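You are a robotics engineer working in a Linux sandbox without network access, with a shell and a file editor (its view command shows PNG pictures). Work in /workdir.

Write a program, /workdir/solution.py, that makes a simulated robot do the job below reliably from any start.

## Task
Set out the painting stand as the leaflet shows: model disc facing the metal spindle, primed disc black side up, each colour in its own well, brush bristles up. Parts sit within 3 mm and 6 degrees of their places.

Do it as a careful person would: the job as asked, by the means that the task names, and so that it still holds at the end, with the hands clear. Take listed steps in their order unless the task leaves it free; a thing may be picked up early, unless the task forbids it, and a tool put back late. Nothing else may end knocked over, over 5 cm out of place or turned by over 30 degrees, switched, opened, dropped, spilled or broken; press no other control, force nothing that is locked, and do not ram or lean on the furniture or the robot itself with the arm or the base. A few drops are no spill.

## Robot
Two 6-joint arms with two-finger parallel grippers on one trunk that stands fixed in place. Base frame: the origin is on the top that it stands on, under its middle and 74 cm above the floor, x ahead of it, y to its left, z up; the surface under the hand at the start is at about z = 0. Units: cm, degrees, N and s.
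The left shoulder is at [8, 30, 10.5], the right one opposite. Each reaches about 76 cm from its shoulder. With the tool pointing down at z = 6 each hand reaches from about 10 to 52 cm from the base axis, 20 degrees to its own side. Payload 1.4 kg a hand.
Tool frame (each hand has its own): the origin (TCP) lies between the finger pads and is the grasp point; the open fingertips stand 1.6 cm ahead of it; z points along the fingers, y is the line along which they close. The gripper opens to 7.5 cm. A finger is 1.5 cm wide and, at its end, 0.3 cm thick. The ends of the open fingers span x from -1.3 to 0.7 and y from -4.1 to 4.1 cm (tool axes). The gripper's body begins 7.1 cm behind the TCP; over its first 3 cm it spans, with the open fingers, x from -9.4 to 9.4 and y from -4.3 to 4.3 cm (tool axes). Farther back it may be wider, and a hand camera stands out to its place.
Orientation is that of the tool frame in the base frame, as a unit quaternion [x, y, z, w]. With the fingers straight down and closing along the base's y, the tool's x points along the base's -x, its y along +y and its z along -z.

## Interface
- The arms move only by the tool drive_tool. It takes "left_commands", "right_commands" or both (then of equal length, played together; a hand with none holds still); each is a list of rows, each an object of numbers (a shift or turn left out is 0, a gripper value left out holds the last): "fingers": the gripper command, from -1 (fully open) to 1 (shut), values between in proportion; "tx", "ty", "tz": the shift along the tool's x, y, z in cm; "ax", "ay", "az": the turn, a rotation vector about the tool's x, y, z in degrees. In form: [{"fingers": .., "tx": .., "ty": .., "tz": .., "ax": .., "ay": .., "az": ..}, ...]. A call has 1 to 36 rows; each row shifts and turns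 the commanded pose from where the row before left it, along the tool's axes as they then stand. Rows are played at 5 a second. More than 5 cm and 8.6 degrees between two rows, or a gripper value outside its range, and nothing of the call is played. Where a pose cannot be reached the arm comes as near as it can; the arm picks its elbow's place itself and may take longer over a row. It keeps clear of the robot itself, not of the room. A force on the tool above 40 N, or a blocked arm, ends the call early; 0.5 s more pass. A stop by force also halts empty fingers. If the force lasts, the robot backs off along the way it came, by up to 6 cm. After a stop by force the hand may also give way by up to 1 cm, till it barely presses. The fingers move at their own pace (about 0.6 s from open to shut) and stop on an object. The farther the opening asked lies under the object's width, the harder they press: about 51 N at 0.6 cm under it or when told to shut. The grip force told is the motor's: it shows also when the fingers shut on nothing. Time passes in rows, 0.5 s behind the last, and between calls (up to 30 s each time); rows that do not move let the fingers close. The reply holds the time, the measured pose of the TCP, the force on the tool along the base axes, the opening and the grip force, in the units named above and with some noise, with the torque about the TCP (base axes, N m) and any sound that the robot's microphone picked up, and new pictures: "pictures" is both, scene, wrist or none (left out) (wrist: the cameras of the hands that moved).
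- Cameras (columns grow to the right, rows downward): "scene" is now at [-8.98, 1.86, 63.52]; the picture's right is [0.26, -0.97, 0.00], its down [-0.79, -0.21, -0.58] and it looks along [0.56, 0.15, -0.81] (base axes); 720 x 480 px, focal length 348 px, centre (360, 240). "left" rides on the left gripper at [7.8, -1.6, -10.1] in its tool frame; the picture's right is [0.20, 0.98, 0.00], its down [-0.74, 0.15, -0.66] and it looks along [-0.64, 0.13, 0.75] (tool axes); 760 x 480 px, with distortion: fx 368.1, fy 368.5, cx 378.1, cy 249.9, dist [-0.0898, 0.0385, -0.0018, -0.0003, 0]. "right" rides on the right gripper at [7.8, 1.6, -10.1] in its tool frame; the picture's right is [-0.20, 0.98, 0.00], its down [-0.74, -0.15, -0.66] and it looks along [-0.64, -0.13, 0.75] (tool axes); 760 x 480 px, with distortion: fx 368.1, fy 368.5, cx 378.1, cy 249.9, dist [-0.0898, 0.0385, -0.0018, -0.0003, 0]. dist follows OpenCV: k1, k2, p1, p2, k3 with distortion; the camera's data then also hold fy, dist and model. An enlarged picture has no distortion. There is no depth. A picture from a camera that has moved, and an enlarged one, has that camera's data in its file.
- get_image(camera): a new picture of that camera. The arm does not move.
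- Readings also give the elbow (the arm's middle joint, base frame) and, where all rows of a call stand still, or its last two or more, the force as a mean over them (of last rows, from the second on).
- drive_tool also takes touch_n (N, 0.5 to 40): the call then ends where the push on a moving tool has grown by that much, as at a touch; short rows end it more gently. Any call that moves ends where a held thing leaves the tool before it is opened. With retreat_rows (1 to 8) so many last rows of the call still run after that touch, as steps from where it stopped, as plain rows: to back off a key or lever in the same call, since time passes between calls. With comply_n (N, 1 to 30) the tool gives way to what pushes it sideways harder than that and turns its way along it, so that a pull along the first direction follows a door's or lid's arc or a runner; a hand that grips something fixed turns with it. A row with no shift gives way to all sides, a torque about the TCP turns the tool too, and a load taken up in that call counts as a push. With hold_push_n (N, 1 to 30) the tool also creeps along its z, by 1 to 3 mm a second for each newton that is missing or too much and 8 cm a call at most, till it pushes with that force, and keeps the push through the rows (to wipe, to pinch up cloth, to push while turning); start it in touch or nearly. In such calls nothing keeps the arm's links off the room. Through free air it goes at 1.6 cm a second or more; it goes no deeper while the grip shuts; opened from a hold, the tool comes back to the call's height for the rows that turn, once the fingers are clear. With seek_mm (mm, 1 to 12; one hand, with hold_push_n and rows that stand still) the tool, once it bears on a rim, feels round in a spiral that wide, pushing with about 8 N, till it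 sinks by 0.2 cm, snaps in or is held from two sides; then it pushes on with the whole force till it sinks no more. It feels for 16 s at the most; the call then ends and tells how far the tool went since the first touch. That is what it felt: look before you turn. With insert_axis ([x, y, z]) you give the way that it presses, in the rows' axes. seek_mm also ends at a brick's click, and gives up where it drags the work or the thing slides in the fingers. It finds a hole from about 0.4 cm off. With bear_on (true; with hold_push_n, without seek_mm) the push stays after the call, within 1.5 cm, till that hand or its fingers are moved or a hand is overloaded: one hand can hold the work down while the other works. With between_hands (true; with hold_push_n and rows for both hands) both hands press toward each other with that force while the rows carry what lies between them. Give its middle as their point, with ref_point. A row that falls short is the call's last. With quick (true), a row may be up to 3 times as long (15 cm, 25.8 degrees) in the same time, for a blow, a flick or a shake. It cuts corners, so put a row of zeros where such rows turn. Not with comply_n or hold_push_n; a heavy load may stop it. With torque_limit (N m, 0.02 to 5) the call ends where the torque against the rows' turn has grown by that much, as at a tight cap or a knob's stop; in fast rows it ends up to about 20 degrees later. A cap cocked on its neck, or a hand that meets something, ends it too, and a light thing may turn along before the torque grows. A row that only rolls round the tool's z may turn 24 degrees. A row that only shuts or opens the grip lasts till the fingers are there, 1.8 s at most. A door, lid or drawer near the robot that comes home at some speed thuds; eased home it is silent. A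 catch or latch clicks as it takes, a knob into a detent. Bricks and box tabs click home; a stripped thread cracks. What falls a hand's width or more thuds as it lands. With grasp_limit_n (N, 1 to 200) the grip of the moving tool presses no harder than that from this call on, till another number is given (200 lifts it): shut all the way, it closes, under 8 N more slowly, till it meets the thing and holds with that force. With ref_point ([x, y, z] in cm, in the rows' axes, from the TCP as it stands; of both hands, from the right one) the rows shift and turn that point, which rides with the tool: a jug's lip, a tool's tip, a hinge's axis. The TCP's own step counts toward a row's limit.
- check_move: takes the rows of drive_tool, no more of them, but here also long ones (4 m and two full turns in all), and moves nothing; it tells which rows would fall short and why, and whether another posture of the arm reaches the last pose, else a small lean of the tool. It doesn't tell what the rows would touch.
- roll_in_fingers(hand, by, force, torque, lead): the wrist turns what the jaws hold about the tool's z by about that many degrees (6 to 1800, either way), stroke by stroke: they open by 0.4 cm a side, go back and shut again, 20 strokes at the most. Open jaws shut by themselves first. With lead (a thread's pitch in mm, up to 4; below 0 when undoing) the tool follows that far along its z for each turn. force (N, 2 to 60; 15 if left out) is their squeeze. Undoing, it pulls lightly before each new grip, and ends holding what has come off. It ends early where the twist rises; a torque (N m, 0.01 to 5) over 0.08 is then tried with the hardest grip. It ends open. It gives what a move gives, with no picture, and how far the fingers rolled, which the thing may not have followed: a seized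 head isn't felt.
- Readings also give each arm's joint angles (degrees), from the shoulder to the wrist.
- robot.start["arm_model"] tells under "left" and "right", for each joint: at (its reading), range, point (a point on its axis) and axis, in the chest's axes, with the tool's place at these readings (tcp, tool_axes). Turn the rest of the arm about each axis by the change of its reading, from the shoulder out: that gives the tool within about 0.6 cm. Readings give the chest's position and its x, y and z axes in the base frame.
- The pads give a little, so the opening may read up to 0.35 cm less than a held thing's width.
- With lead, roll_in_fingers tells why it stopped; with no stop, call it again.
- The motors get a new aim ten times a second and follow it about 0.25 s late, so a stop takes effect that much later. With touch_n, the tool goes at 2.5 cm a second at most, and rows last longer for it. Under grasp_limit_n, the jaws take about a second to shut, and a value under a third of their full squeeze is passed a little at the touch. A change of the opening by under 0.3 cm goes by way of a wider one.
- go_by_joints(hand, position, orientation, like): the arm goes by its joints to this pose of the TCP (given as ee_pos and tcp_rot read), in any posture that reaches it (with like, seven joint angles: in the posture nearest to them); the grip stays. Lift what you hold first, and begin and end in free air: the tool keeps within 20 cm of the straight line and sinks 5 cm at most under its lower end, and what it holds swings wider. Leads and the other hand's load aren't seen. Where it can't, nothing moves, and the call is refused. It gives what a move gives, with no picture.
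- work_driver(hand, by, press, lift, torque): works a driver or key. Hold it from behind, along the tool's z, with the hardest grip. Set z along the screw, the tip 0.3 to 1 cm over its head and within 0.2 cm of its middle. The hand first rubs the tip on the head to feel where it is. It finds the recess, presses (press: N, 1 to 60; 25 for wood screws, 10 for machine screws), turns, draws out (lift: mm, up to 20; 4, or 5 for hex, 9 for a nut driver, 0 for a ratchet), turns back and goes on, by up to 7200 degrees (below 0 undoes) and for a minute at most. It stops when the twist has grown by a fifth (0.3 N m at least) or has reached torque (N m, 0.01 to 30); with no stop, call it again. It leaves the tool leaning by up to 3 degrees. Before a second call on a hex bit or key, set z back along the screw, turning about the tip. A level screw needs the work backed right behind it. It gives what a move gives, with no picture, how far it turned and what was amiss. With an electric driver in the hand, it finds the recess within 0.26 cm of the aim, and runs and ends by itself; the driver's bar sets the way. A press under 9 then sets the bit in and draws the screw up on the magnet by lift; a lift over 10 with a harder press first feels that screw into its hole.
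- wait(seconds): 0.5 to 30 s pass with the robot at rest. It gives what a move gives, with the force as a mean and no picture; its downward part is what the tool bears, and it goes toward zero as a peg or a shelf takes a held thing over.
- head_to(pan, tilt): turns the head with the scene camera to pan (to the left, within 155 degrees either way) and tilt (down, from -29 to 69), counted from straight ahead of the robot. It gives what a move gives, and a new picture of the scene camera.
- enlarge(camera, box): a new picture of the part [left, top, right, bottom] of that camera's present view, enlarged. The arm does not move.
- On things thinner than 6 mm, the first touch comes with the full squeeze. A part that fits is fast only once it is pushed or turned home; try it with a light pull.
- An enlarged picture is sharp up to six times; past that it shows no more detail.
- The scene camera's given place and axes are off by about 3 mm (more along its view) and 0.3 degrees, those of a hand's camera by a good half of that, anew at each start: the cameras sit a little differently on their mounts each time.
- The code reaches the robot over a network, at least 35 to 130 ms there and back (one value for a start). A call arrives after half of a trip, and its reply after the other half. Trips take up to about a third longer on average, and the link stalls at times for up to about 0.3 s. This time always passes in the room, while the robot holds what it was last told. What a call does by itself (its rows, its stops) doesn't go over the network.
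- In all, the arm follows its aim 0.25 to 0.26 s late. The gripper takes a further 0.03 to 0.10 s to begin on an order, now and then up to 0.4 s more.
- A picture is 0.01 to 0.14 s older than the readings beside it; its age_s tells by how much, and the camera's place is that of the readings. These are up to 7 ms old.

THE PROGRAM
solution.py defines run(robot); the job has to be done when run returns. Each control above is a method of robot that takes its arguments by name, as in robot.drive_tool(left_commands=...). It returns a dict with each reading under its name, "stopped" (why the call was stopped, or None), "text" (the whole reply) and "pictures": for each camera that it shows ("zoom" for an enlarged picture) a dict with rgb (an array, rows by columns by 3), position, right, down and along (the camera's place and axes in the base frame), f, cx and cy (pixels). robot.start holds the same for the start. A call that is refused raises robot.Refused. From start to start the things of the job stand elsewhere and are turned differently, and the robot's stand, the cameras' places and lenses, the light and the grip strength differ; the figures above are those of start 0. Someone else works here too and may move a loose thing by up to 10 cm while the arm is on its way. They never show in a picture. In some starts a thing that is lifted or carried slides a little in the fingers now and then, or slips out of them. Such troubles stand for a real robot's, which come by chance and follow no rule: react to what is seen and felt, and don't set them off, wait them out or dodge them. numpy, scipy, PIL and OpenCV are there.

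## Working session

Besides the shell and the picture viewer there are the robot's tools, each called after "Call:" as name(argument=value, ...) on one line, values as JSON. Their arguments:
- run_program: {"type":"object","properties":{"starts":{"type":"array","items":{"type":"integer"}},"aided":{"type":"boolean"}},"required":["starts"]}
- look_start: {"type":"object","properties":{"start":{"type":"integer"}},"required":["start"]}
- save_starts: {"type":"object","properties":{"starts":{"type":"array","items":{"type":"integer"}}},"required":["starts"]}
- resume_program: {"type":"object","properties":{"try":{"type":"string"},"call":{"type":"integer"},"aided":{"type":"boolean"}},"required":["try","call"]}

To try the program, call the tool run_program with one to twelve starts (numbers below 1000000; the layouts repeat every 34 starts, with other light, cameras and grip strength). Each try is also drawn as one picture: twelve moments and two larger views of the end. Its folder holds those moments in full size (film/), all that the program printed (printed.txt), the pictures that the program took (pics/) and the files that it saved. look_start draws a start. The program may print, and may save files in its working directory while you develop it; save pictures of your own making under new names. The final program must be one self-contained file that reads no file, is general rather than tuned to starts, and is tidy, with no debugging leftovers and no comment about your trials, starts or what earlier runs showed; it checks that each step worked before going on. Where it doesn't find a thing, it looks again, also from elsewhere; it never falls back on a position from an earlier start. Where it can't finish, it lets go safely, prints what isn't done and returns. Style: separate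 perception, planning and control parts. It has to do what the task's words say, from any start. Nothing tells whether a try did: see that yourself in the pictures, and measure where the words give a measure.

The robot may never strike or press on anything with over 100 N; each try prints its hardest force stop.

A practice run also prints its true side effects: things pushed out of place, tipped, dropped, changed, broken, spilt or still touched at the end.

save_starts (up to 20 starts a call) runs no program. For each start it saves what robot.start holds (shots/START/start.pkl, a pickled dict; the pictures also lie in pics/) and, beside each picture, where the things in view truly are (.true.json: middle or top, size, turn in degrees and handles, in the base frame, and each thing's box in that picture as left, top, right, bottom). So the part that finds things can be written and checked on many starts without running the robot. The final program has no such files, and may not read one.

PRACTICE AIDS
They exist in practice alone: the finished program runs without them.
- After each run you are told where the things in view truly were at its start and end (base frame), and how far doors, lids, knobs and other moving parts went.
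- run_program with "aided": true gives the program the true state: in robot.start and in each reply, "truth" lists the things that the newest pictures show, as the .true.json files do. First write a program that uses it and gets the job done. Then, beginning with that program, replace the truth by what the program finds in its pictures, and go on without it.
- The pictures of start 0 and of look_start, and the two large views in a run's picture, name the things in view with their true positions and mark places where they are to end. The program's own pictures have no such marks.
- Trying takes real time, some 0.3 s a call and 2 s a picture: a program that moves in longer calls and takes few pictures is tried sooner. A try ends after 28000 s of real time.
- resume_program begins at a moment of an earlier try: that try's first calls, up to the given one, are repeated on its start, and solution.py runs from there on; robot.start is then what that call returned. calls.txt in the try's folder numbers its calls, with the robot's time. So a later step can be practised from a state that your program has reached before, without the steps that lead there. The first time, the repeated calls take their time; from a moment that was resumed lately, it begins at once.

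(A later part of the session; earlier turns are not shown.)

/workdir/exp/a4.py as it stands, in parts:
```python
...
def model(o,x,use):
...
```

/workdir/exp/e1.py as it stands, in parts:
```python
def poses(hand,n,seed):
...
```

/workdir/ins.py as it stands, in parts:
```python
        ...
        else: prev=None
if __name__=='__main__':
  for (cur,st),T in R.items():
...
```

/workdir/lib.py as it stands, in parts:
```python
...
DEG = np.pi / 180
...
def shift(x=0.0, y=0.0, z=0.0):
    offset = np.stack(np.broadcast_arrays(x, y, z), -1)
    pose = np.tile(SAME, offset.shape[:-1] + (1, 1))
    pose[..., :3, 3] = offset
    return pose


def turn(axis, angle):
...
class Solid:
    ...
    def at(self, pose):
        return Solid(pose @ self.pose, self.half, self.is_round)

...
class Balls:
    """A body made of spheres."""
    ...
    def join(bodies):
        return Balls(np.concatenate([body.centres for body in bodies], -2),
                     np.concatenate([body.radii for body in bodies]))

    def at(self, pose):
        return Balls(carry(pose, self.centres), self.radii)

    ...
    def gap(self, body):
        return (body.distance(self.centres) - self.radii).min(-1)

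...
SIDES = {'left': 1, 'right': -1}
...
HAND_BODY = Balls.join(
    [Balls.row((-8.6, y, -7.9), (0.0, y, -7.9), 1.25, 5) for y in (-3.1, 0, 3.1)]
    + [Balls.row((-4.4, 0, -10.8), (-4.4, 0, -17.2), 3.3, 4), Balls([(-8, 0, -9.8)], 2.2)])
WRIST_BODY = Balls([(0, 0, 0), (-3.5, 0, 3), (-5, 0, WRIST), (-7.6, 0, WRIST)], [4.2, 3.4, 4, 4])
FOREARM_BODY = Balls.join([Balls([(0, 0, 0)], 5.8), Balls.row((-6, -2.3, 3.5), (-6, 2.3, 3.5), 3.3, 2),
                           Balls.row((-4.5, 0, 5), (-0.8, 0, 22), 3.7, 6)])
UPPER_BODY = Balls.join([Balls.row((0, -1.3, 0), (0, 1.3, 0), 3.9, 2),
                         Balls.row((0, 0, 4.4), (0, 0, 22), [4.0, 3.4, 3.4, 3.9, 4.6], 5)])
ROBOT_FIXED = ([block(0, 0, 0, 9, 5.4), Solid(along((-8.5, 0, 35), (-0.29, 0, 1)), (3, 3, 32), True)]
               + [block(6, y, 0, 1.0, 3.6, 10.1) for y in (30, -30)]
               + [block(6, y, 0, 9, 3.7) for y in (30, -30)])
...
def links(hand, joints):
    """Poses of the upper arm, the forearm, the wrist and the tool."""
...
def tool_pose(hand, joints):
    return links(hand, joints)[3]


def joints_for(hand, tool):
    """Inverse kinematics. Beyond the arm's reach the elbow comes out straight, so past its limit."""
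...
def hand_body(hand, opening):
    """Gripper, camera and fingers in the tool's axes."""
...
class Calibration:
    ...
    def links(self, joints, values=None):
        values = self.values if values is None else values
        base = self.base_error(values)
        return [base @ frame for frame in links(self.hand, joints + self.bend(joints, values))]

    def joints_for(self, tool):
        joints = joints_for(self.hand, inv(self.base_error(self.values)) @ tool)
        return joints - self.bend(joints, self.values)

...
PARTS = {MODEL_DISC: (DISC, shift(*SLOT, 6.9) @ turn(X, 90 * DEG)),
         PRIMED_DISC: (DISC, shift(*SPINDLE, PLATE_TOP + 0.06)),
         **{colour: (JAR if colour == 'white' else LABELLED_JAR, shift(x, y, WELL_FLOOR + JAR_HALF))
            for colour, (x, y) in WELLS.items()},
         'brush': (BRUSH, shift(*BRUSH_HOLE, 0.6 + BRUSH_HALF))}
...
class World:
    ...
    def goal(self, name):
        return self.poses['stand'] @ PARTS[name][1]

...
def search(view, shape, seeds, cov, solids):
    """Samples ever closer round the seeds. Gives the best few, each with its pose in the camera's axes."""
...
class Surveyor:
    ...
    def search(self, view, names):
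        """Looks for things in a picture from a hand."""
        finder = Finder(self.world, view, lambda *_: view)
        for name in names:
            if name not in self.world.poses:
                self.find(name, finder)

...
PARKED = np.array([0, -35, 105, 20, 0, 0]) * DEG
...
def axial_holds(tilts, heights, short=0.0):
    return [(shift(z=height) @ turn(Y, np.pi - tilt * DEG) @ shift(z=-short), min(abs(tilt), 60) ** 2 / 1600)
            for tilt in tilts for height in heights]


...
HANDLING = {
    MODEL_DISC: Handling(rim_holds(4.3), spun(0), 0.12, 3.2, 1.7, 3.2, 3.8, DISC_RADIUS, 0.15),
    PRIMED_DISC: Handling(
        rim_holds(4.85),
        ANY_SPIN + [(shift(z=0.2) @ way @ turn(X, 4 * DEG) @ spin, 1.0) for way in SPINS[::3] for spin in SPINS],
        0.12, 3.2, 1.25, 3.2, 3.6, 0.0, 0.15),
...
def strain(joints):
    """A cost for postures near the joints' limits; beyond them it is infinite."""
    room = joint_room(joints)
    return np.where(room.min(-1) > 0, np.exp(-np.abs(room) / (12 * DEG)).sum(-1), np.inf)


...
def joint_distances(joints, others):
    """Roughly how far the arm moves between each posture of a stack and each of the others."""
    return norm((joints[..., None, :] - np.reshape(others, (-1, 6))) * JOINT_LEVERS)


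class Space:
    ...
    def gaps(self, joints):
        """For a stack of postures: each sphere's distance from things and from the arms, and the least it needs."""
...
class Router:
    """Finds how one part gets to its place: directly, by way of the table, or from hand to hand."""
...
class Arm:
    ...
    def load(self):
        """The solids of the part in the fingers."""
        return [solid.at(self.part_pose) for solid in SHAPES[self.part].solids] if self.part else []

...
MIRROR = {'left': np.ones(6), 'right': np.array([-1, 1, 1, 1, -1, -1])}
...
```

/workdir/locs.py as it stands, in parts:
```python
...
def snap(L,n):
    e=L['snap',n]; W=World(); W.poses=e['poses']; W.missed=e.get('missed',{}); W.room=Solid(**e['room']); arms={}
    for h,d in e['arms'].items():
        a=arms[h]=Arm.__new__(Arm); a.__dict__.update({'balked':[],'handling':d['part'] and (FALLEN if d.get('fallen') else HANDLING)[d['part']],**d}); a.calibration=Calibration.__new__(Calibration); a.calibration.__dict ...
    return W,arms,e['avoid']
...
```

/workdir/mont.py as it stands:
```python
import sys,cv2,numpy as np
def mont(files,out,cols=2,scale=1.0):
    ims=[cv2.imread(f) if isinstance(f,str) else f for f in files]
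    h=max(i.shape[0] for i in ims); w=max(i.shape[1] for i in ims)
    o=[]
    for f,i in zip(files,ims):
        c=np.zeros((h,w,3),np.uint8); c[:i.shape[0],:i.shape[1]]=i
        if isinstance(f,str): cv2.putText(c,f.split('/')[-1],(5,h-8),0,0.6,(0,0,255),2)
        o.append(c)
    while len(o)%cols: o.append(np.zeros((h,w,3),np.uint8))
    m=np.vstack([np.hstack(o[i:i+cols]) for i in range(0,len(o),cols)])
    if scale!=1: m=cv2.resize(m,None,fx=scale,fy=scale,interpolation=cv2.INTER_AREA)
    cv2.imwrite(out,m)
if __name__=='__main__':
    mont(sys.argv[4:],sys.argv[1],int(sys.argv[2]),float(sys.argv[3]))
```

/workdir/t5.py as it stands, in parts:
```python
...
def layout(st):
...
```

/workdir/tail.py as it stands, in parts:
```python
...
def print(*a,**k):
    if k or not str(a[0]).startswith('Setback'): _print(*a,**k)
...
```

```bash
cd /workdir && export OMP_NUM_THREADS=1 && cat > a20.py <<'E'
from dev import *
import re
O=pickle.load(open('runs/017_start130/probe.pkl','rb')); D=[]
for h,kind,qs,r in O:
    m=re.search(r'fall short: row (\d+)',r); k=int(m[1])-1 if m else len(qs); qs=qs*MIRROR[h]
    D+=[(q,0,kind=='self') for q in qs[max(k-4,0):k]]
    if m: D.append((qs[k],1+('other' in r.split(';')[0]),kind=='self'))
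Q,Yb,SELF=(np.array(c) for c in zip(*D))
fr=links('left',Q); H=hand_body('left',7.5); n=len(HAND_BODY.radii)
sub=lambda b,s:Balls(b.centres[...,s,:],b.radii[s])
HH=H.at(fr[3]); G=dict(plate=sub(HH,slice(0,15)),motor=sub(HH,slice(15,n)),cam=sub(HH,slice(n,n+1)),stalk=sub(HH,slice(n+1,n+5)),fing=sub(HH,slice(n+5,None)),wrist=WRIST_BODY.at(fr[2]),fore=FOREARM_BODY.at(fr[1]))
U=UPPER_BODY.at(fr[0]); OU=UPPER_BODY.at(links('right',PARKED)[0])
B=dict(post=ROBOT_FIXED[0],pole=ROBOT_FIXED[1],base=ROBOT_FIXED[4],obase=ROBOT_FIXED[5],sh=sub(U,slice(0,3)),up=sub(U,slice(3,None)),osh=sub(OU,slice(0,3)),oup=sub(OU,slice(3,None)))
F={(g,b):G[g].gap(B[b]) for g in G for b in B if not(g=='fore' and b=='up')}
if __name__=='__main__':
    print('min gap among OK (min, 5th smallest)'); print(' '*6,*[f'{b:>11}' for b in B])
    for g in G: print(f'{g:6}',*['%5.1f %5.1f'%tuple(np.sort(F[g,b][Yb==0])[[0,5]]) if (g,b) in F else ' '*11 for b in B])
    K=list(F); A=np.array([F[k] for k in K]); m=A.min(0)
    import collections
    for s in (1,0):
        for lo,hi in((-9,-1),(-1,0),(0,1),(1,2),(2,3),(3,5),(5,99)):
            w=(SELF==s)&(m>lo)&(m<=hi); print(s,lo,hi,'ok',(w&(Yb==0)).sum(),'bad',(w&(Yb>0)).sum(),collections.Counter('-'.join(K[i]) for i in A.argmin(0)[w&(Yb>0)]).most_common(4))
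E
python3 a20.py
```

```text
min gap among OK (min, 5th smallest)
              post        pole        base       obase          sh          up         osh         oup
plate   -1.6  -0.5  -1.0  -0.2   2.4   3.3   3.7   5.2   0.3   0.8   4.4   4.8   0.8   1.9   2.7   4.4
motor   -1.5   0.1  -0.8  -0.3   5.1   5.9   4.5   6.3   2.3   2.7   6.7   7.2   1.6   2.9   3.9   5.7
cam     -2.0  -1.1  -1.0  -0.2   1.2   2.7   4.0   5.4  -0.5   0.0  -0.1   0.1   0.3   2.0   0.3   3.8
stalk   -0.0   0.7  -0.8   1.7   3.8   4.5   5.5   7.5   0.6   1.5   2.0   2.9   1.7   3.9   2.4   6.0
fing    -2.0  -1.7  -1.3  -0.6   1.4   2.0   2.2   3.0  -0.3  -0.0   3.5   3.6  -0.3   0.6   1.1   2.7
wrist   -2.1  -1.1  -2.9  -1.8   7.4   7.4   2.4   4.6   2.8   2.8   4.5   4.5  -0.3   1.0  -0.2   1.8
fore     5.2   6.4  -1.6   0.3   9.2   9.2  10.7  15.5   2.9   2.9               7.0  11.2   9.1  10.7
1 -9 -1 ok 4 bad 326 [('cam-sh', 90), ('fing-sh', 73), ('fing-pole', 53), ('wrist-pole', 37)]
1 -1 0 ok 36 bad 224 [('fing-sh', 98), ('cam-sh', 87), ('cam-up', 32), ('fing-base', 2)]
1 0 1 ok 281 bad 64 [('fing-sh', 32), ('cam-sh', 27), ('cam-up', 4), ('stalk-sh', 1)]
1 1 2 ok 322 bad 35 [('fing-sh', 22), ('cam-up', 7), ('cam-sh', 4), ('fing-post', 2)]
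1 2 3 ok 393 bad 26 [('fing-sh', 20), ('cam-up', 4), ('fing-post', 1), ('cam-sh', 1)]
1 3 5 ok 896 bad 31 [('fing-sh', 22), ('cam-up', 4), ('fing-base', 3), ('cam-pole', 1)]
1 5 99 ok 2099 bad 5 [('fing-sh', 3), ('fing-base', 2)]
0 -9 -1 ok 61 bad 302 [('fing-post', 63), ('wrist-pole', 58), ('fing-osh', 34), ('fing-pole', 28)]
0 -1 0 ok 152 bad 63 [('fing-osh', 15), ('fing-pole', 13), ('fing-post', 12), ('cam-osh', 6)]
0 0 1 ok 210 bad 16 [('fing-osh', 9), ('plate-osh', 2), ('plate-sh', 1), ('wrist-oup', 1)]
0 1 2 ok 269 bad 9 [('fing-osh', 4), ('cam-sh', 3), ('cam-post', 1), ('motor-sh', 1)]
0 2 3 ok 347 bad 6 [('motor-sh', 2), ('fing-post', 2), ('motor-post', 1), ('fing-osh', 1)]
0 3 5 ok 703 bad 12 [('wrist-sh', 6), ('motor-sh', 4), ('fing-post', 1), ('fing-sh', 1)]
0 5 99 ok 2290 bad 4 [('fore-pole', 3), ('fing-osh', 1)]
```

```bash
cd /workdir && export OMP_NUM_THREADS=1 && cat > a21.py <<'E'
from a20 import *
from locs import load,snap
A=np.array(list(F.values())); m=A.min(0); low=(HH.centres[...,2]-HH.radii); lz=low.min(1); lp=HH.centres[np.arange(len(Q)),low.argmin(1)]
w=np.flatnonzero((Yb>0)&(m>1.2)&(lz<6))
for i in w[:8]: print('bad',m[i].round(1),lp[i,:2].round(),lz[i].round(1))
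for i in np.flatnonzero(Yb==0)[np.argsort(lz[Yb==0])][:8]: print('ok',lp[i,:2].round(),lz[i].round(1))
for st in (129,120,128):
    L=load(st); n=max(k[1] for k in L if k[0]=='snap'); W,arms,av=snap(L,n)
    for h,a in arms.items():
        for q in a.balked[:3]:
            b=hand_body(h,5.7).at(tool_pose(h,q)); print(st,h,np.degrees(q).round(),'nominal',tool_pose(h,q)[:3,3],'true',a.calibration.links(q)[3][:3,3],'lowest %.1f'%(b.centres[:,2]-b.radii).min())
E
python3 a21.py
```

```text
bad 4.1 [ 5. 46.] 2.4
bad 2.8 [ 4. 48.] 2.0
bad 2.0 [21. 43.] -0.2
bad 4.0 [10. 14.] -0.1
bad 2.3 [ 7. 12.] 3.2
bad 2.1 [-2. 43.] 3.8
bad 2.9 [22. 44.] 0.7
bad 3.8 [-2. 42.] 0.4
ok [36.  5.] -4.0
ok [19. -7.] -4.0
ok [25. -4.] -4.0
ok [31.  0.] -4.0
ok [19. 19.] -3.8
ok [19. 20.] -3.8
ok [18. 19.] -3.8
ok [19. 20.] -3.8
129 left [-82.  37.  75.  45.   4.   8.] nominal [ 12.01 -17.74   4.33] true [ 13.12 -16.77   3.57] lowest 2.7
120 left [-76.  45.  60.  49.  33.  52.] nominal [ 13.15 -23.69   6.87] true [ 13.84 -22.65   5.86] lowest 5.3
120 left [ -71.   57.   45.   69.   28. -101.] nominal [ 12.49 -24.25   6.3 ] true [ 13.27 -23.4    5.58] lowest 4.5
128 left [ 28.  17.  86.  72. -23. -30.] nominal [33.27 49.54 12.23] true [33.12 48.96 12.18] lowest 9.8
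128 left [ 28.  17.  86.  72. -23. -30.] nominal [33.27 49.54 12.23] true [33.12 48.96 12.18] lowest 9.8
128 left [ 28.  17.  86.  71. -23. -30.] nominal [33.56 49.37 12.47] true [33.4  48.79 12.41] lowest 10.0
```

```bash
cd /workdir && export OMP_NUM_THREADS=1 && cat > a21.py <<'E'
from a20 import *
for q in ([-82,37,75,45,4,8],[-76,45,60,49,33,52],[-71,57,45,69,28,-101],[-32,-21,145,64,-6,34]):
    q=np.radians(q); fr=links('left',q); HH=H.at(fr[3]); G=dict(plate=sub(HH,slice(0,15)),motor=sub(HH,slice(15,n)),cam=sub(HH,slice(n,n+1)),stalk=sub(HH,slice(n+1,n+5)),fing=sub(HH,slice(n+5,None)),wrist=WRIST_BODY.at(fr[2]),fore=FOREARM_BODY.at(fr[1]))
    U=UPPER_BODY.at(fr[0]); B.update(sh=sub(U,slice(0,3)),up=sub(U,slice(3,None)))
    print(sorted([(round(float(G[g].gap(B[b])),1),g,b) for g in G for b in B if not(g=='fore' and b=='up')])[:4],'cam',G['cam'].centres[0],'wrist',fr[2][:3,3],'elbow',fr[1][:3,3])
    d=joint_distances(q,Q); print('   ',[(round(d[i]),int(Yb[i])) for i in np.argsort(d)[:8]])
E
python3 a21.py; grep -h "^1[67][0-9] " runs/015_start129/log.txt | sed -n 8,30p | cut -c1-150
```

```text
[(1.1, 'fing', 'osh'), (2.4, 'plate', 'osh'), (3.9, 'fing', 'obase'), (4.2, 'motor', 'osh')] cam [10.73 -5.74 10.94] wrist [ 11.96 -12.43  27.97] elbow [ 8.49 12.29 31.58]
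    [(7, 0), (8, 0), (8, 0), (9, 2), (9, 0), (10, 0), (11, 0), (11, 2)]
[(2.7, 'fing', 'osh'), (4.3, 'plate', 'osh'), (5.0, 'fing', 'obase'), (5.2, 'fing', 'oup')] cam [ 21.29 -12.64   9.26] wrist [ 17.1  -14.52  28.62] elbow [11.    9.95 29.17]
    [(8, 1), (8, 2), (8, 2), (8, 2), (9, 0), (10, 0), (10, 0), (10, 0)]
[(3.1, 'cam', 'osh'), (3.2, 'fing', 'osh'), (3.8, 'fing', 'obase'), (4.0, 'cam', 'oup')] cam [ 11.01 -25.86  19.75] wrist [ 22.07 -16.66  25.65] elbow [13.86  7.17 24.88]
    [(10, 2), (10, 0), (11, 0), (11, 2), (11, 0), (12, 2), (12, 0), (12, 2)]
[(0.4, 'fing', 'sh'), (1.1, 'cam', 'sh'), (1.5, 'plate', 'sh'), (2.0, 'stalk', 'sh')] cam [11.91 33.74 15.75] wrist [19.74 21.41 26.42] elbow [-0.33 33.95 35.15]
    [(7, 1), (8, 0), (9, 0), (9, 1), (9, 1), (9, 0), (9, 0), (9, 1)]
165  328   first_stop -> 2.7 left [13.23 -16.68 2.4]
165  328   grip left
167  335     follow -> left 1 [-81 31 72 54 4 8] lag [0.24 -0.05 0.36] 5.68
168  335    loc130 jar hand q 0.86 sh 1.00 obj 0.12 0.3 cam 0.05 0.3
169  336    glide -> [13.18 -15.19 7.79] err [-0.02 0.1 0.12] 0.2 5.68
170  338     REPLY drive_tool ["left hand out of reach, approached as far as the arm can: row 5 (row 5: the arm would meet the robot's body; short by 
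171  338     SETBACK the left arm fell short
171  338    release
172  339     glide -> [13.25 -16.48 4.16] err [0.04 0.02 -0.01] 0.0 5.68
174  342    glide -> [13.28 -14.56 9.31] err [-0.01 0.02 -0.17] 0.2 5.68
175  342   loc131 board head q 0.35 sh 0.74 obj 4.42 83.3 cam 0.00 0.0
175  342   loc132 board head q 0.40 sh 0.46 obj 7.46 89.3 cam 0.00 0.0
175  342   loc133 board head q 0.55 sh 0.77 obj 3.81 158.2 cam 0.00 0.0
176  342   loc134 board head q 0.50 sh 0.77 obj 0.22 1.6 cam 0.00 0.0
177  342   loc135 board head q 0.96 sh 0.27 obj 0.13 179.2 cam 0.00 0.0
177  342  find -> board None
177  342   loc136 leaflet head q 0.80 sh 0.64 obj 8.29 33.4 cam 0.00 0.0
177  342   loc137 leaflet head q 0.23 sh 0.84 obj 8.30 31.9 cam 0.00 0.0
177  342   loc138 leaflet head q 0.79 sh 0.64 obj 6.75 33.4 cam 0.00 0.0
177  342   loc139 leaflet head q 0.32 sh 0.66 obj 2.20 20.0 cam 0.00 0.0
178  342   loc140 leaflet head q 0.72 sh 0.64 obj 0.08 0.1 cam 0.01 0.0
178  342  find -> leaflet [48.65 24.12 0.08] [0. -0. 1.]
178  342   loc141 holder head q 0.98 sh 1.00 obj 1.71 85.4 cam 0.00 0.0
```

```bash
cd /workdir && export OMP_NUM_THREADS=1 && cat > a22.py <<'E'
from t5 import *
W=layout(int(sys.argv[1])); name=sys.argv[2]
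for n in PARTS:
    if n==name: break
    W.poses[n]=W.goal(n)
R=Router(W,arms,name,HANDLING[name],[]); P=W.poses[name]; print(P[:3,3]); S=turn(Z,np.arange(72)*5*DEG)
for hand in SIDES:
  sp=R.spaces[hand]
  for side in (0,8,-8):
    res=[]
    for t in range(-45,66,5):
        T=P@S@turn(X,side*DEG)@axial_holds([t],[1.25])[0][0]; st=np.array([T,T@shift(z=-2.7),T@shift(z=-4),T@shift(z=-5.5),shift(z=2.5)@T,shift(z=5.5)@T]); q=sp.model.joints_for(st)
        for i in np.flatnonzero(np.isfinite(strain(q[0]))):
            th,ar,nd=sp.gaps(q[:,i]); th=(th-nd).min(1)
            if th[0]>0: res.append((ar.min(1)[:2].min()-.5*(hand==sys.argv[3]),t,np.degrees(q[0,i]).round(),(ar.min(1)-.5*(hand==sys.argv[3])).round(1),th.round(1)))
    for r in sorted(res,key=lambda r:-r[0])[:4 if side==0 else 1]: print(hand,side,*r[1:])
E
python3 a22.py 28 red left;  python3 a22.py 30 red left | head -3;  python3 a22.py 26 red left | head -3
```

```text
[16.1 28.5  2.3]
left 0 -40 [-55.   6. 141.  69. -20.  25.] [1.5 1.9 2.3 2.4 0.7 0.3] [0.  0.9 1.7 2.7 1.3 2.7]
left 0 -45 [-56.  12. 139.  70. -21.  23.] [1.4 1.7 2.2 2.2 0.9 0.4] [0.  0.2 0.8 1.6 0.7 2.7]
left 0 -45 [-60.  10. 141.  69. -22.  24.] [1.4 1.7 2.1 2.2 0.4 0. ] [0.1 1.1 1.6 2.3 1.4 2.6]
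left 0 -25 [-44.  -7. 142.  67. -13.  30.] [1.4 1.8 2.  2.3 0.9 0.7] [0.9 3.2 3.8 4.2 2.7 2.9]
left 8 0 [ -8. -23. 144.  63.  -7. -31.] [1.8 2.1 2.3 2.5 2.  2.3] [0.1 1.8 2.9 4.3 1.5 4.2]
left -8 -25 [-34.  -1. 138.  69.  -7.  33.] [2.5 3.1 3.4 3.6 2.  1.3] [0.2 2.3 2.9 3.4 2.5 3.1]
right 0 45 [ 73.  68.  25.  60. -38. -51.] [0.1 2.2 3.1 2.5 0.5 1.1] [0.2 1.8 2.2 2.5 2.5 3.5]
right 0 55 [ 73.  45.  75.  12. -32. -25.] [0.  1.9 2.8 3.9 0.2 0.5] [0.3 0.1 0.4 1.  1.4 2.8]
right 0 45 [ 73.  61.  40.  49. -35. -45.] [-0.2  1.9  2.8  2.4  0.2  0.7] [0.2 2.1 2.7 3.2 2.5 3.2]
right 0 55 [ 74.  44.  79.   8. -27. -21.] [-0.2  1.5  2.3  3.5 -0.   0.4] [0.5 1.2 1.4 1.7 2.3 2.7]
right 8 -30 [ 70.  59.  49.  53. -25. 114.] [3.7 4.7 4.8 4.8 3.4 2.3] [0.5 1.9 2.5 3.  1.6 2.4]
right -8 40 [ 74.  69.  21.  66. -34. -64.] [-0.5  2.1  3.   2.   0.7  1.5] [1.1 2.6 2.9 3.  3.1 4. ]
[15.8 27.7  2.3]
left 0 -25 [ 15.  -4. 139.  67.  10. -23.] [2.6 3.1 3.3 3.4 2.  1.3] [ 0.1 -1.  -0.7  0.2 -1.   0.6]
left 0 -25 [ 17.  -5. 140.  67.  11. -25.] [2.3 2.6 2.9 3.  1.7 1.1] [ 0.3 -0.3  0.1  0.7 -0.3  1. ]
[16.4 29.1  2.3]
left 0 -20 [-36. -11. 142.  66. -11.  32.] [1.5 1.9 2.1 2.4 1.1 1. ] [0.6 1.3 1.8 2.5 1.2 2.3]
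left 0 -25 [-38.  -6. 141.  67. -13.  29.] [1.4 2.2 2.5 2.8 1.4 1. ] [0.5 1.3 1.8 2.4 1.2 2.1]
```

```bash
cd /workdir; ls; wc -l src/*.py
```

```text
a10.py
a11.py
a12.py
a13.py
a14.py
a15.py
a16.py
a17.py
a18.py
a19.py
a20.py
a21.py
a22.py
a9.py
build.py
dev.py
drop.py
e1.py
ed.py
ev.py
exp
exp_tail.py
ins.py
lib.py
locs.py
mont.py
pics
probe.py
runs
shots
sm.py
solution.py
solution_016.py
src
src_v1
src_v2
src_v3
start0
t1.py
t2.py
t3.py
t4.py
t5.py
t6.py
t7.py
tab.py
tail.py
v
  184 src/a_geometry.py
  168 src/b_robot.py
  196 src/c_things.py
  187 src/d_fitting.py
  274 src/e_survey.py
  330 src/f_planning.py
  144 src/g_control.py
  365 src/h_job.py
 1848 total
```

```bash
cd /workdir; cat src/a_geometry.py src/b_robot.py
```

```text
"""Sets out the painting stand as its leaflet shows.

Parts of this file: geometry, the robot's model, the things' models, perception, planning,
control and the job itself. Lengths are in cm and angles in radians. A pose is a 4 x 4 matrix,
and most functions also take stacks of them. A twist is a small shift and turn in a pose's own
axes; every covariance is that of such a twist.
"""
from collections import namedtuple
from contextlib import suppress
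from copy import copy
from functools import cached_property
from itertools import permutations, product

import cv2
import numpy as np
from scipy.linalg import block_diag
from scipy.sparse.csgraph import dijkstra
from scipy.spatial.transform import Rotation

# ======================================================================================
# Geometry
# ======================================================================================

DEG = np.pi / 180
X, Y, Z = 0, 1, 2
UP = np.array([0.0, 0.0, 1.0])
SAME = np.eye(4)


def shift(x=0.0, y=0.0, z=0.0):
    offset = np.stack(np.broadcast_arrays(x, y, z), -1)
    pose = np.tile(SAME, offset.shape[:-1] + (1, 1))
    pose[..., :3, 3] = offset
    return pose


def turn(axis, angle):
    i, j = (axis + 1) % 3, (axis + 2) % 3
    pose = np.tile(SAME, np.shape(angle) + (1, 1))
    pose[..., i, i] = pose[..., j, j] = np.cos(angle)
    pose[..., j, i] = np.sin(angle)
    pose[..., i, j] = -pose[..., j, i]
    return pose


def twist(vector):
    pose = shift(vector[..., 0], vector[..., 1], vector[..., 2])
    turns = Rotation.from_rotvec(vector[..., 3:].reshape(-1, 3)).as_matrix()
    pose[..., :3, :3] = turns.reshape(vector.shape[:-1] + (3, 3))
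    return pose


def inv(pose):
    result = pose.copy()
    result[..., :3, :3] = np.swapaxes(pose[..., :3, :3], -1, -2)
    result[..., :3, 3:] = -result[..., :3, :3] @ pose[..., :3, 3:]
    return result


def between(start, end):
    """The twist that takes one pose to the other."""
    step = inv(start) @ end
    turns = Rotation.from_matrix(step[..., :3, :3].reshape(-1, 3, 3)).as_rotvec()
    return np.concatenate([step[..., :3, 3], turns.reshape(step.shape[:-2] + (3,))], -1)


def apart(start, end):
    """Distance and angle between two poses."""
    step = between(start, end)
    return norm(step[..., :3]), norm(step[..., 3:])


def close(start, end, cm, degrees):
    distance, angle = apart(start, end)
    return (distance < cm) & (angle < degrees * DEG)


def carry(pose, points):
    return points @ np.swapaxes(pose[..., :3, :3], -1, -2) + pose[..., None, :3, 3]


def norm(vectors):
    return np.sqrt(np.einsum('...i,...i', vectors, vectors))


def unit(vectors):
    return vectors / np.maximum(norm(vectors), 1e-9)[..., None]


def along(origin, axis):
    """A pose whose z is the axis and whose y is level."""
    z = unit(np.asarray(axis, float))
    y = unit(np.cross(UP, z) + [0, 1e-7, 0])
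    pose = shift(*origin)
    pose[:3, :3] = np.c_[np.cross(y, z), y, z]
    return pose


def spread(cm, degrees):
    """A covariance from standard deviations: one for all three axes, or one for each."""
    return np.diag(np.r_[np.ones(3) * cm, np.ones(3) * degrees * DEG] ** 2)


def spread_at(cov, offset):
    """The covariance of a pose that rides at an offset on a pose with the given covariance."""
    back = inv(offset)
    adjoint = block_diag(back[:3, :3], back[:3, :3])
    adjoint[:3, 3:] = np.cross(back[:3, 3], back[:3, :3].T).T
    return adjoint @ cov @ adjoint.T


class Solid:
    """A box, or a cylinder about z, given by its middle's pose and its half sizes."""

    def __init__(self, pose, half, is_round=False):
        self.pose, self.half, self.is_round = pose, np.array(half, float), is_round

    def at(self, pose):
        return Solid(pose @ self.pose, self.half, self.is_round)

    def local(self, points):
        return (points - self.pose[:3, 3]) @ self.pose[:3, :3]

    def distance(self, points):
        p = np.abs(self.local(points))
        if self.is_round:
            gaps = [np.hypot(p[..., 0], p[..., 1]) - self.half[0], p[..., 2] - self.half[2]]
        else:
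            gaps = [p[..., i] - self.half[i] for i in range(3)]
        outside = np.sqrt(sum(np.maximum(gap, 0) ** 2 for gap in gaps))
        return outside + np.minimum(np.maximum.reduce(gaps), 0)

    def hides(self, eye, points, margin):
        start, half = self.local(eye), self.half + margin
        way = self.local(points) - start + 1e-9
        middle, reach = -start / way, np.abs(half / way)
        if self.is_round:
            square = (way[:, :2] ** 2).sum(1)
            nearest = -(way[:, :2] @ start[:2]) / square
            room = nearest ** 2 - (start[:2] @ start[:2] - half[0] ** 2) / square
            middle[:, :2] = nearest[:, None]
            reach[:, :2] = np.sqrt(np.maximum(room, 0))[:, None]
        return np.maximum((middle - reach).max(1), 0) < np.minimum((middle + reach).min(1), 1)


class Balls:
    """A body made of spheres."""

    def __init__(self, centres, radii):
        self.centres = np.asarray(centres, float)
        self.radii = np.ones(self.centres.shape[-2]) * radii

    @staticmethod
    def row(start, end, radius, count):
        return Balls(np.linspace(start, end, count), radius)

    @staticmethod
    def join(bodies):
        return Balls(np.concatenate([body.centres for body in bodies], -2),
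                     np.concatenate([body.radii for body in bodies]))

    def at(self, pose):
        return Balls(carry(pose, self.centres), self.radii)

    def distance(self, points):
        squares = ((points ** 2).sum(-1)[..., None] + (self.centres ** 2).sum(-1)[..., None, :]
                   - 2 * points @ np.swapaxes(self.centres, -1, -2))
        return (np.sqrt(np.maximum(squares, 0)) - self.radii).min(-1)

    def gap(self, body):
        return (body.distance(self.centres) - self.radii).min(-1)

    def hides(self, eye, points, margin):
        centres, length = self.centres - eye, norm(points - eye)[:, None]
        ahead = unit(points - eye) @ centres.T
        nearest = np.clip(ahead, 3.0, length)
        squares = (centres ** 2).sum(1) - 2 * nearest * ahead + nearest ** 2
        return (squares < (self.radii + margin) ** 2).any(1)


def block(x, y, bottom, top, half_x, half_y=None):
    """An upright box, or without half_y an upright cylinder."""
    half = (half_x, half_y or half_x, (top - bottom) / 2)
    return Solid(shift(x, y, (top + bottom) / 2), half, half_y is None)
# ======================================================================================
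# The robot's model
# ======================================================================================

SIDES = {'left': 1, 'right': -1}
UPPER_ARM, FOREARM, FOREARM_BEND, WRIST = 26.4, 25.224, 13.76 * DEG, 7.41
SHOULDER_AHEAD = 2.0
WRIST_TO_TOOL = shift(4.4, 0, 16.62)
FULL_OPENING = 7.5
JOINT_LOW = np.array([-142, -70, 20, -85, -85, -115]) * DEG
JOINT_HIGH = np.array([142, 112, 168, 86.5, 85, 115]) * DEG
JOINT_STIFFNESS = np.array([8000, 8000, 8000, 1000, 1000, 1000])
JOINT_TRAIL = np.array([0.13, 0.26, 0.21, 0.15, 0.15, 0.13]) * DEG

# Cuts through a finger: tool z, its ends along tool x, and its thickness.
FINGER_CUTS = [(1.38, -0.6, 0.5, 0.42), (0.75, -1.2, 0.5, 0.58), (0.0, -2.0, 0.5, 0.78),
               (-0.8, -2.8, 0.55, 1.0), (-1.7, -3.7, 0.6, 1.3), (-2.8, -4.9, 0.7, 1.8),
               (-4.2, -6.4, 0.8, 2.3), (-6.0, -9.6, 1.0, 2.8)]
HAND_BODY = Balls.join(
    [Balls.row((-8.6, y, -7.9), (0.0, y, -7.9), 1.25, 5) for y in (-3.1, 0, 3.1)]
    + [Balls.row((-4.4, 0, -10.8), (-4.4, 0, -17.2), 3.3, 4), Balls([(-8, 0, -9.8)], 2.2)])
WRIST_BODY = Balls([(0, 0, 0), (-3.5, 0, 3), (-5, 0, WRIST), (-7.6, 0, WRIST)], [4.2, 3.4, 4, 4])
FOREARM_BODY = Balls.join([Balls([(0, 0, 0)], 5.8), Balls.row((-6, -2.3, 3.5), (-6, 2.3, 3.5), 3.3, 2),
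                           Balls.row((-4.5, 0, 5), (-0.8, 0, 22), 3.7, 6)])
UPPER_BODY = Balls.join([Balls.row((0, -1.3, 0), (0, 1.3, 0), 3.9, 2),
                         Balls.row((0, 0, 4.4), (0, 0, 22), [4.0, 3.4, 3.4, 3.9, 4.6], 5)])
ROBOT_FIXED = ([block(0, 0, 0, 9, 5.4), Solid(along((-8.5, 0, 35), (-0.29, 0, 1)), (3, 3, 32), True)]
               + [block(6, y, 0, 1.0, 3.6, 10.1) for y in (30, -30)]
               + [block(6, y, 0, 9, 3.7) for y in (30, -30)])


def arm_base(hand):
    return shift(6, 30 * SIDES[hand], 10.5)


def links(hand, joints):
    """Poses of the upper arm, the forearm, the wrist and the tool."""
    q = np.moveaxis(joints, -1, 0)
    upper = arm_base(hand) @ turn(Z, q[0]) @ shift(SHOULDER_AHEAD) @ turn(Y, q[1])
    fore = upper @ shift(z=UPPER_ARM) @ turn(Y, q[2] - FOREARM_BEND)
    wrist = fore @ shift(z=FOREARM) @ turn(Y, q[3] + FOREARM_BEND)
    return upper, fore, wrist, wrist @ shift(z=WRIST) @ turn(X, q[4]) @ turn(Z, q[5]) @ WRIST_TO_TOOL


def tool_pose(hand, joints):
    return links(hand, joints)[3]


def joints_for(hand, tool):
    """Inverse kinematics. Beyond the arm's reach the elbow comes out straight, so past its limit."""
    wrist = inv(arm_base(hand)) @ tool @ inv(WRIST_TO_TOOL)
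    x, y, z = np.moveaxis(wrist[..., :3, 3], -1, 0)
    swing = np.arctan2(y, x)
    axes = turn(Z, -swing) @ wrist
    pitch = np.arctan2(axes[..., 0, 2], axes[..., 2, 2]) % (2 * np.pi)
    ahead, high = np.hypot(x, y) - SHOULDER_AHEAD - WRIST * np.sin(pitch), z - WRIST * np.cos(pitch)
    cosine = (ahead ** 2 + high ** 2 - UPPER_ARM ** 2 - FOREARM ** 2) / (2 * UPPER_ARM * FOREARM)
    bend = np.arccos(np.clip(cosine, -1, 1))
    shoulder = np.arctan2(ahead, high) - np.arctan2(FOREARM * np.sin(bend), UPPER_ARM + FOREARM * np.cos(bend))
    elbow = bend + FOREARM_BEND
    return np.stack([swing, shoulder, elbow, pitch - shoulder - elbow,
                     -np.arcsin(np.clip(axes[..., 1, 2], -1, 1)),
                     np.arctan2(axes[..., 1, 0], axes[..., 1, 1])], -1)


def sag(hand, joints, weight):
    """How far the soft joints give under a weight in the hand, for a stack of postures."""
    heights = tool_pose(hand, joints[:, None] + 1e-5 * np.eye(7)[:, 1:])[..., Z, 3]
    return weight * (heights[:, :1] - heights[:, 1:]) / 1e-5 / JOINT_STIFFNESS


def joint_room(joints):
    """How far each joint is from the nearer end of its range."""
    return np.minimum(joints - JOINT_LOW, JOINT_HIGH - joints)


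def steerable(joints):
    """Whether the tool's pose fixes the posture: the wrist is well out from the first axis and not bent back."""
    shoulder, elbow, pitch = np.moveaxis(np.cumsum(joints[..., 1:4], -1), -1, 0)
    out = SHOULDER_AHEAD + UPPER_ARM * np.sin(shoulder) + FOREARM * np.sin(elbow - FOREARM_BEND) + WRIST * np.sin(pitch)
    return (out > 9) & (pitch > 20 * DEG) & (pitch < 260 * DEG)


def palm_body(hand):
    camera = (8.4, -1.7 * SIDES[hand], -11.0)
    return Balls.join([HAND_BODY, Balls([camera], 1.85), Balls.row((0, 0, -12), (6, camera[1], -11.4), 0.8, 4)])


def hand_body(hand, opening):
    """Gripper, camera and fingers in the tool's axes."""
    bodies = [palm_body(hand)]
    for z, low, high, thick in FINGER_CUTS:
        r = thick / 2
        for y in (opening / 2 + r, -opening / 2 - r):
            bodies.append(Balls.row((low + r, y, z), (high - r, y, z), r, 3 if z > 0 else 4))
    return Balls.join(bodies)


def arm_body(frames):
    return Balls.join([body.at(frame) for body, frame in zip((UPPER_BODY, FOREARM_BODY, WRIST_BODY), frames)])


class Calibration:
    """Where an arm truly is for its readings, learnt from where its camera finds itself.

    The unknowns are the joints' offsets, their sag under the arm's weight, the pose of the
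    arm's base and the seat of the camera."""

    SIZES = np.r_[np.array([1.5, 0.8, 0.8, 3, 3, 3]) * DEG, np.array([0.01, 0.4, 0.4, 0.4, 0.3, 0.1]) * DEG,
                  1.5, 1.2, 0.7, np.array([0.5, 1, 0.5]) * DEG, np.full(3, 0.15), np.full(3, 0.2 * DEG)]
    PLAY = spread(0.07, 0.13)

    def __init__(self, hand, mount):
        self.hand, self.given_mount = hand, mount
        self.values, self.sightings = np.zeros(len(self.SIZES)), []
        # However large the single errors are, with the hand over the table they nearly cancel at the fingertips.
        tips = self.links(np.array([[0, 15, 90, 70, 0, 0]]) * DEG, self.nudged())[3][:, :3, 3]
        slopes = (tips[1:] - tips[0]) / 1e-5
        self.prior_weight = np.diag(self.SIZES ** -2) + slopes @ slopes.T / 0.8 ** 2
        self.cov = np.linalg.inv(self.prior_weight)

    def nudged(self):
        return self.values + 1e-5 * np.eye(len(self.values) + 1)[:, 1:]

    def bend(self, joints, values):
        upper, fore, wrist, tool = links(self.hand, joints)
        fall = np.cross(tool[..., :3, 2], -UP)
        loads = [np.zeros(joints.shape[:-1]), -(upper[..., 2, 0] + fore[..., 2, 0]) / 2, -fore[..., 2, 0],
                 (fall * wrist[..., :3, 1]).sum(-1), (fall * wrist[..., :3, 0]).sum(-1), -tool[..., 2, 1]]
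        return values[..., :6] + values[..., 6:12] * np.stack(loads, -1)

    def base_error(self, values):
        return arm_base(self.hand) @ twist(values[..., 12:18]) @ inv(arm_base(self.hand))

    def links(self, joints, values=None):
        values = self.values if values is None else values
        base = self.base_error(values)
        return [base @ frame for frame in links(self.hand, joints + self.bend(joints, values))]

    def joints_for(self, tool):
        joints = joints_for(self.hand, inv(self.base_error(self.values)) @ tool)
        return joints - self.bend(joints, self.values)

    @property
    def mount(self):
        return self.given_mount @ twist(self.values[18:])

    def camera_slopes(self, joints):
        """The camera's poses for a stack of postures, and their slopes along the unknowns."""
        trials = self.nudged()
        poses = self.links(joints[:, None], trials)[3] @ self.given_mount @ twist(trials[:, 18:])
        return poses[:, 0], np.swapaxes(between(poses[:, :1], poses[:, 1:]), 1, 2) / 1e-5

    def camera(self, joints):
        """The camera's pose and its covariance."""
        (pose,), (slopes,) = self.camera_slopes(joints[None])
        return pose, slopes @ self.cov @ slopes.T + spread_at(self.PLAY, self.given_mount)

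    def learn(self, joints, camera, cov):
        self.sightings.append((joints, camera, np.linalg.inv(cov + spread_at(self.PLAY, self.given_mount))))
        joints, cameras, weights = (np.array(column) for column in zip(*self.sightings))
        for step in range(4):
            poses, slopes = self.camera_slopes(joints)
            errors = between(poses, cameras)
            misfit = np.einsum('ni,nij,nj->n', errors, weights, errors) * (step > 0)
            pull = np.swapaxes(slopes, 1, 2) @ weights / (1 + misfit / 20)[:, None, None]
            self.cov = np.linalg.inv((pull @ slopes).sum(0) + self.prior_weight)
            self.values = self.values + self.cov @ (np.einsum('nij,nj->i', pull, errors) - self.prior_weight @ self.values)
```

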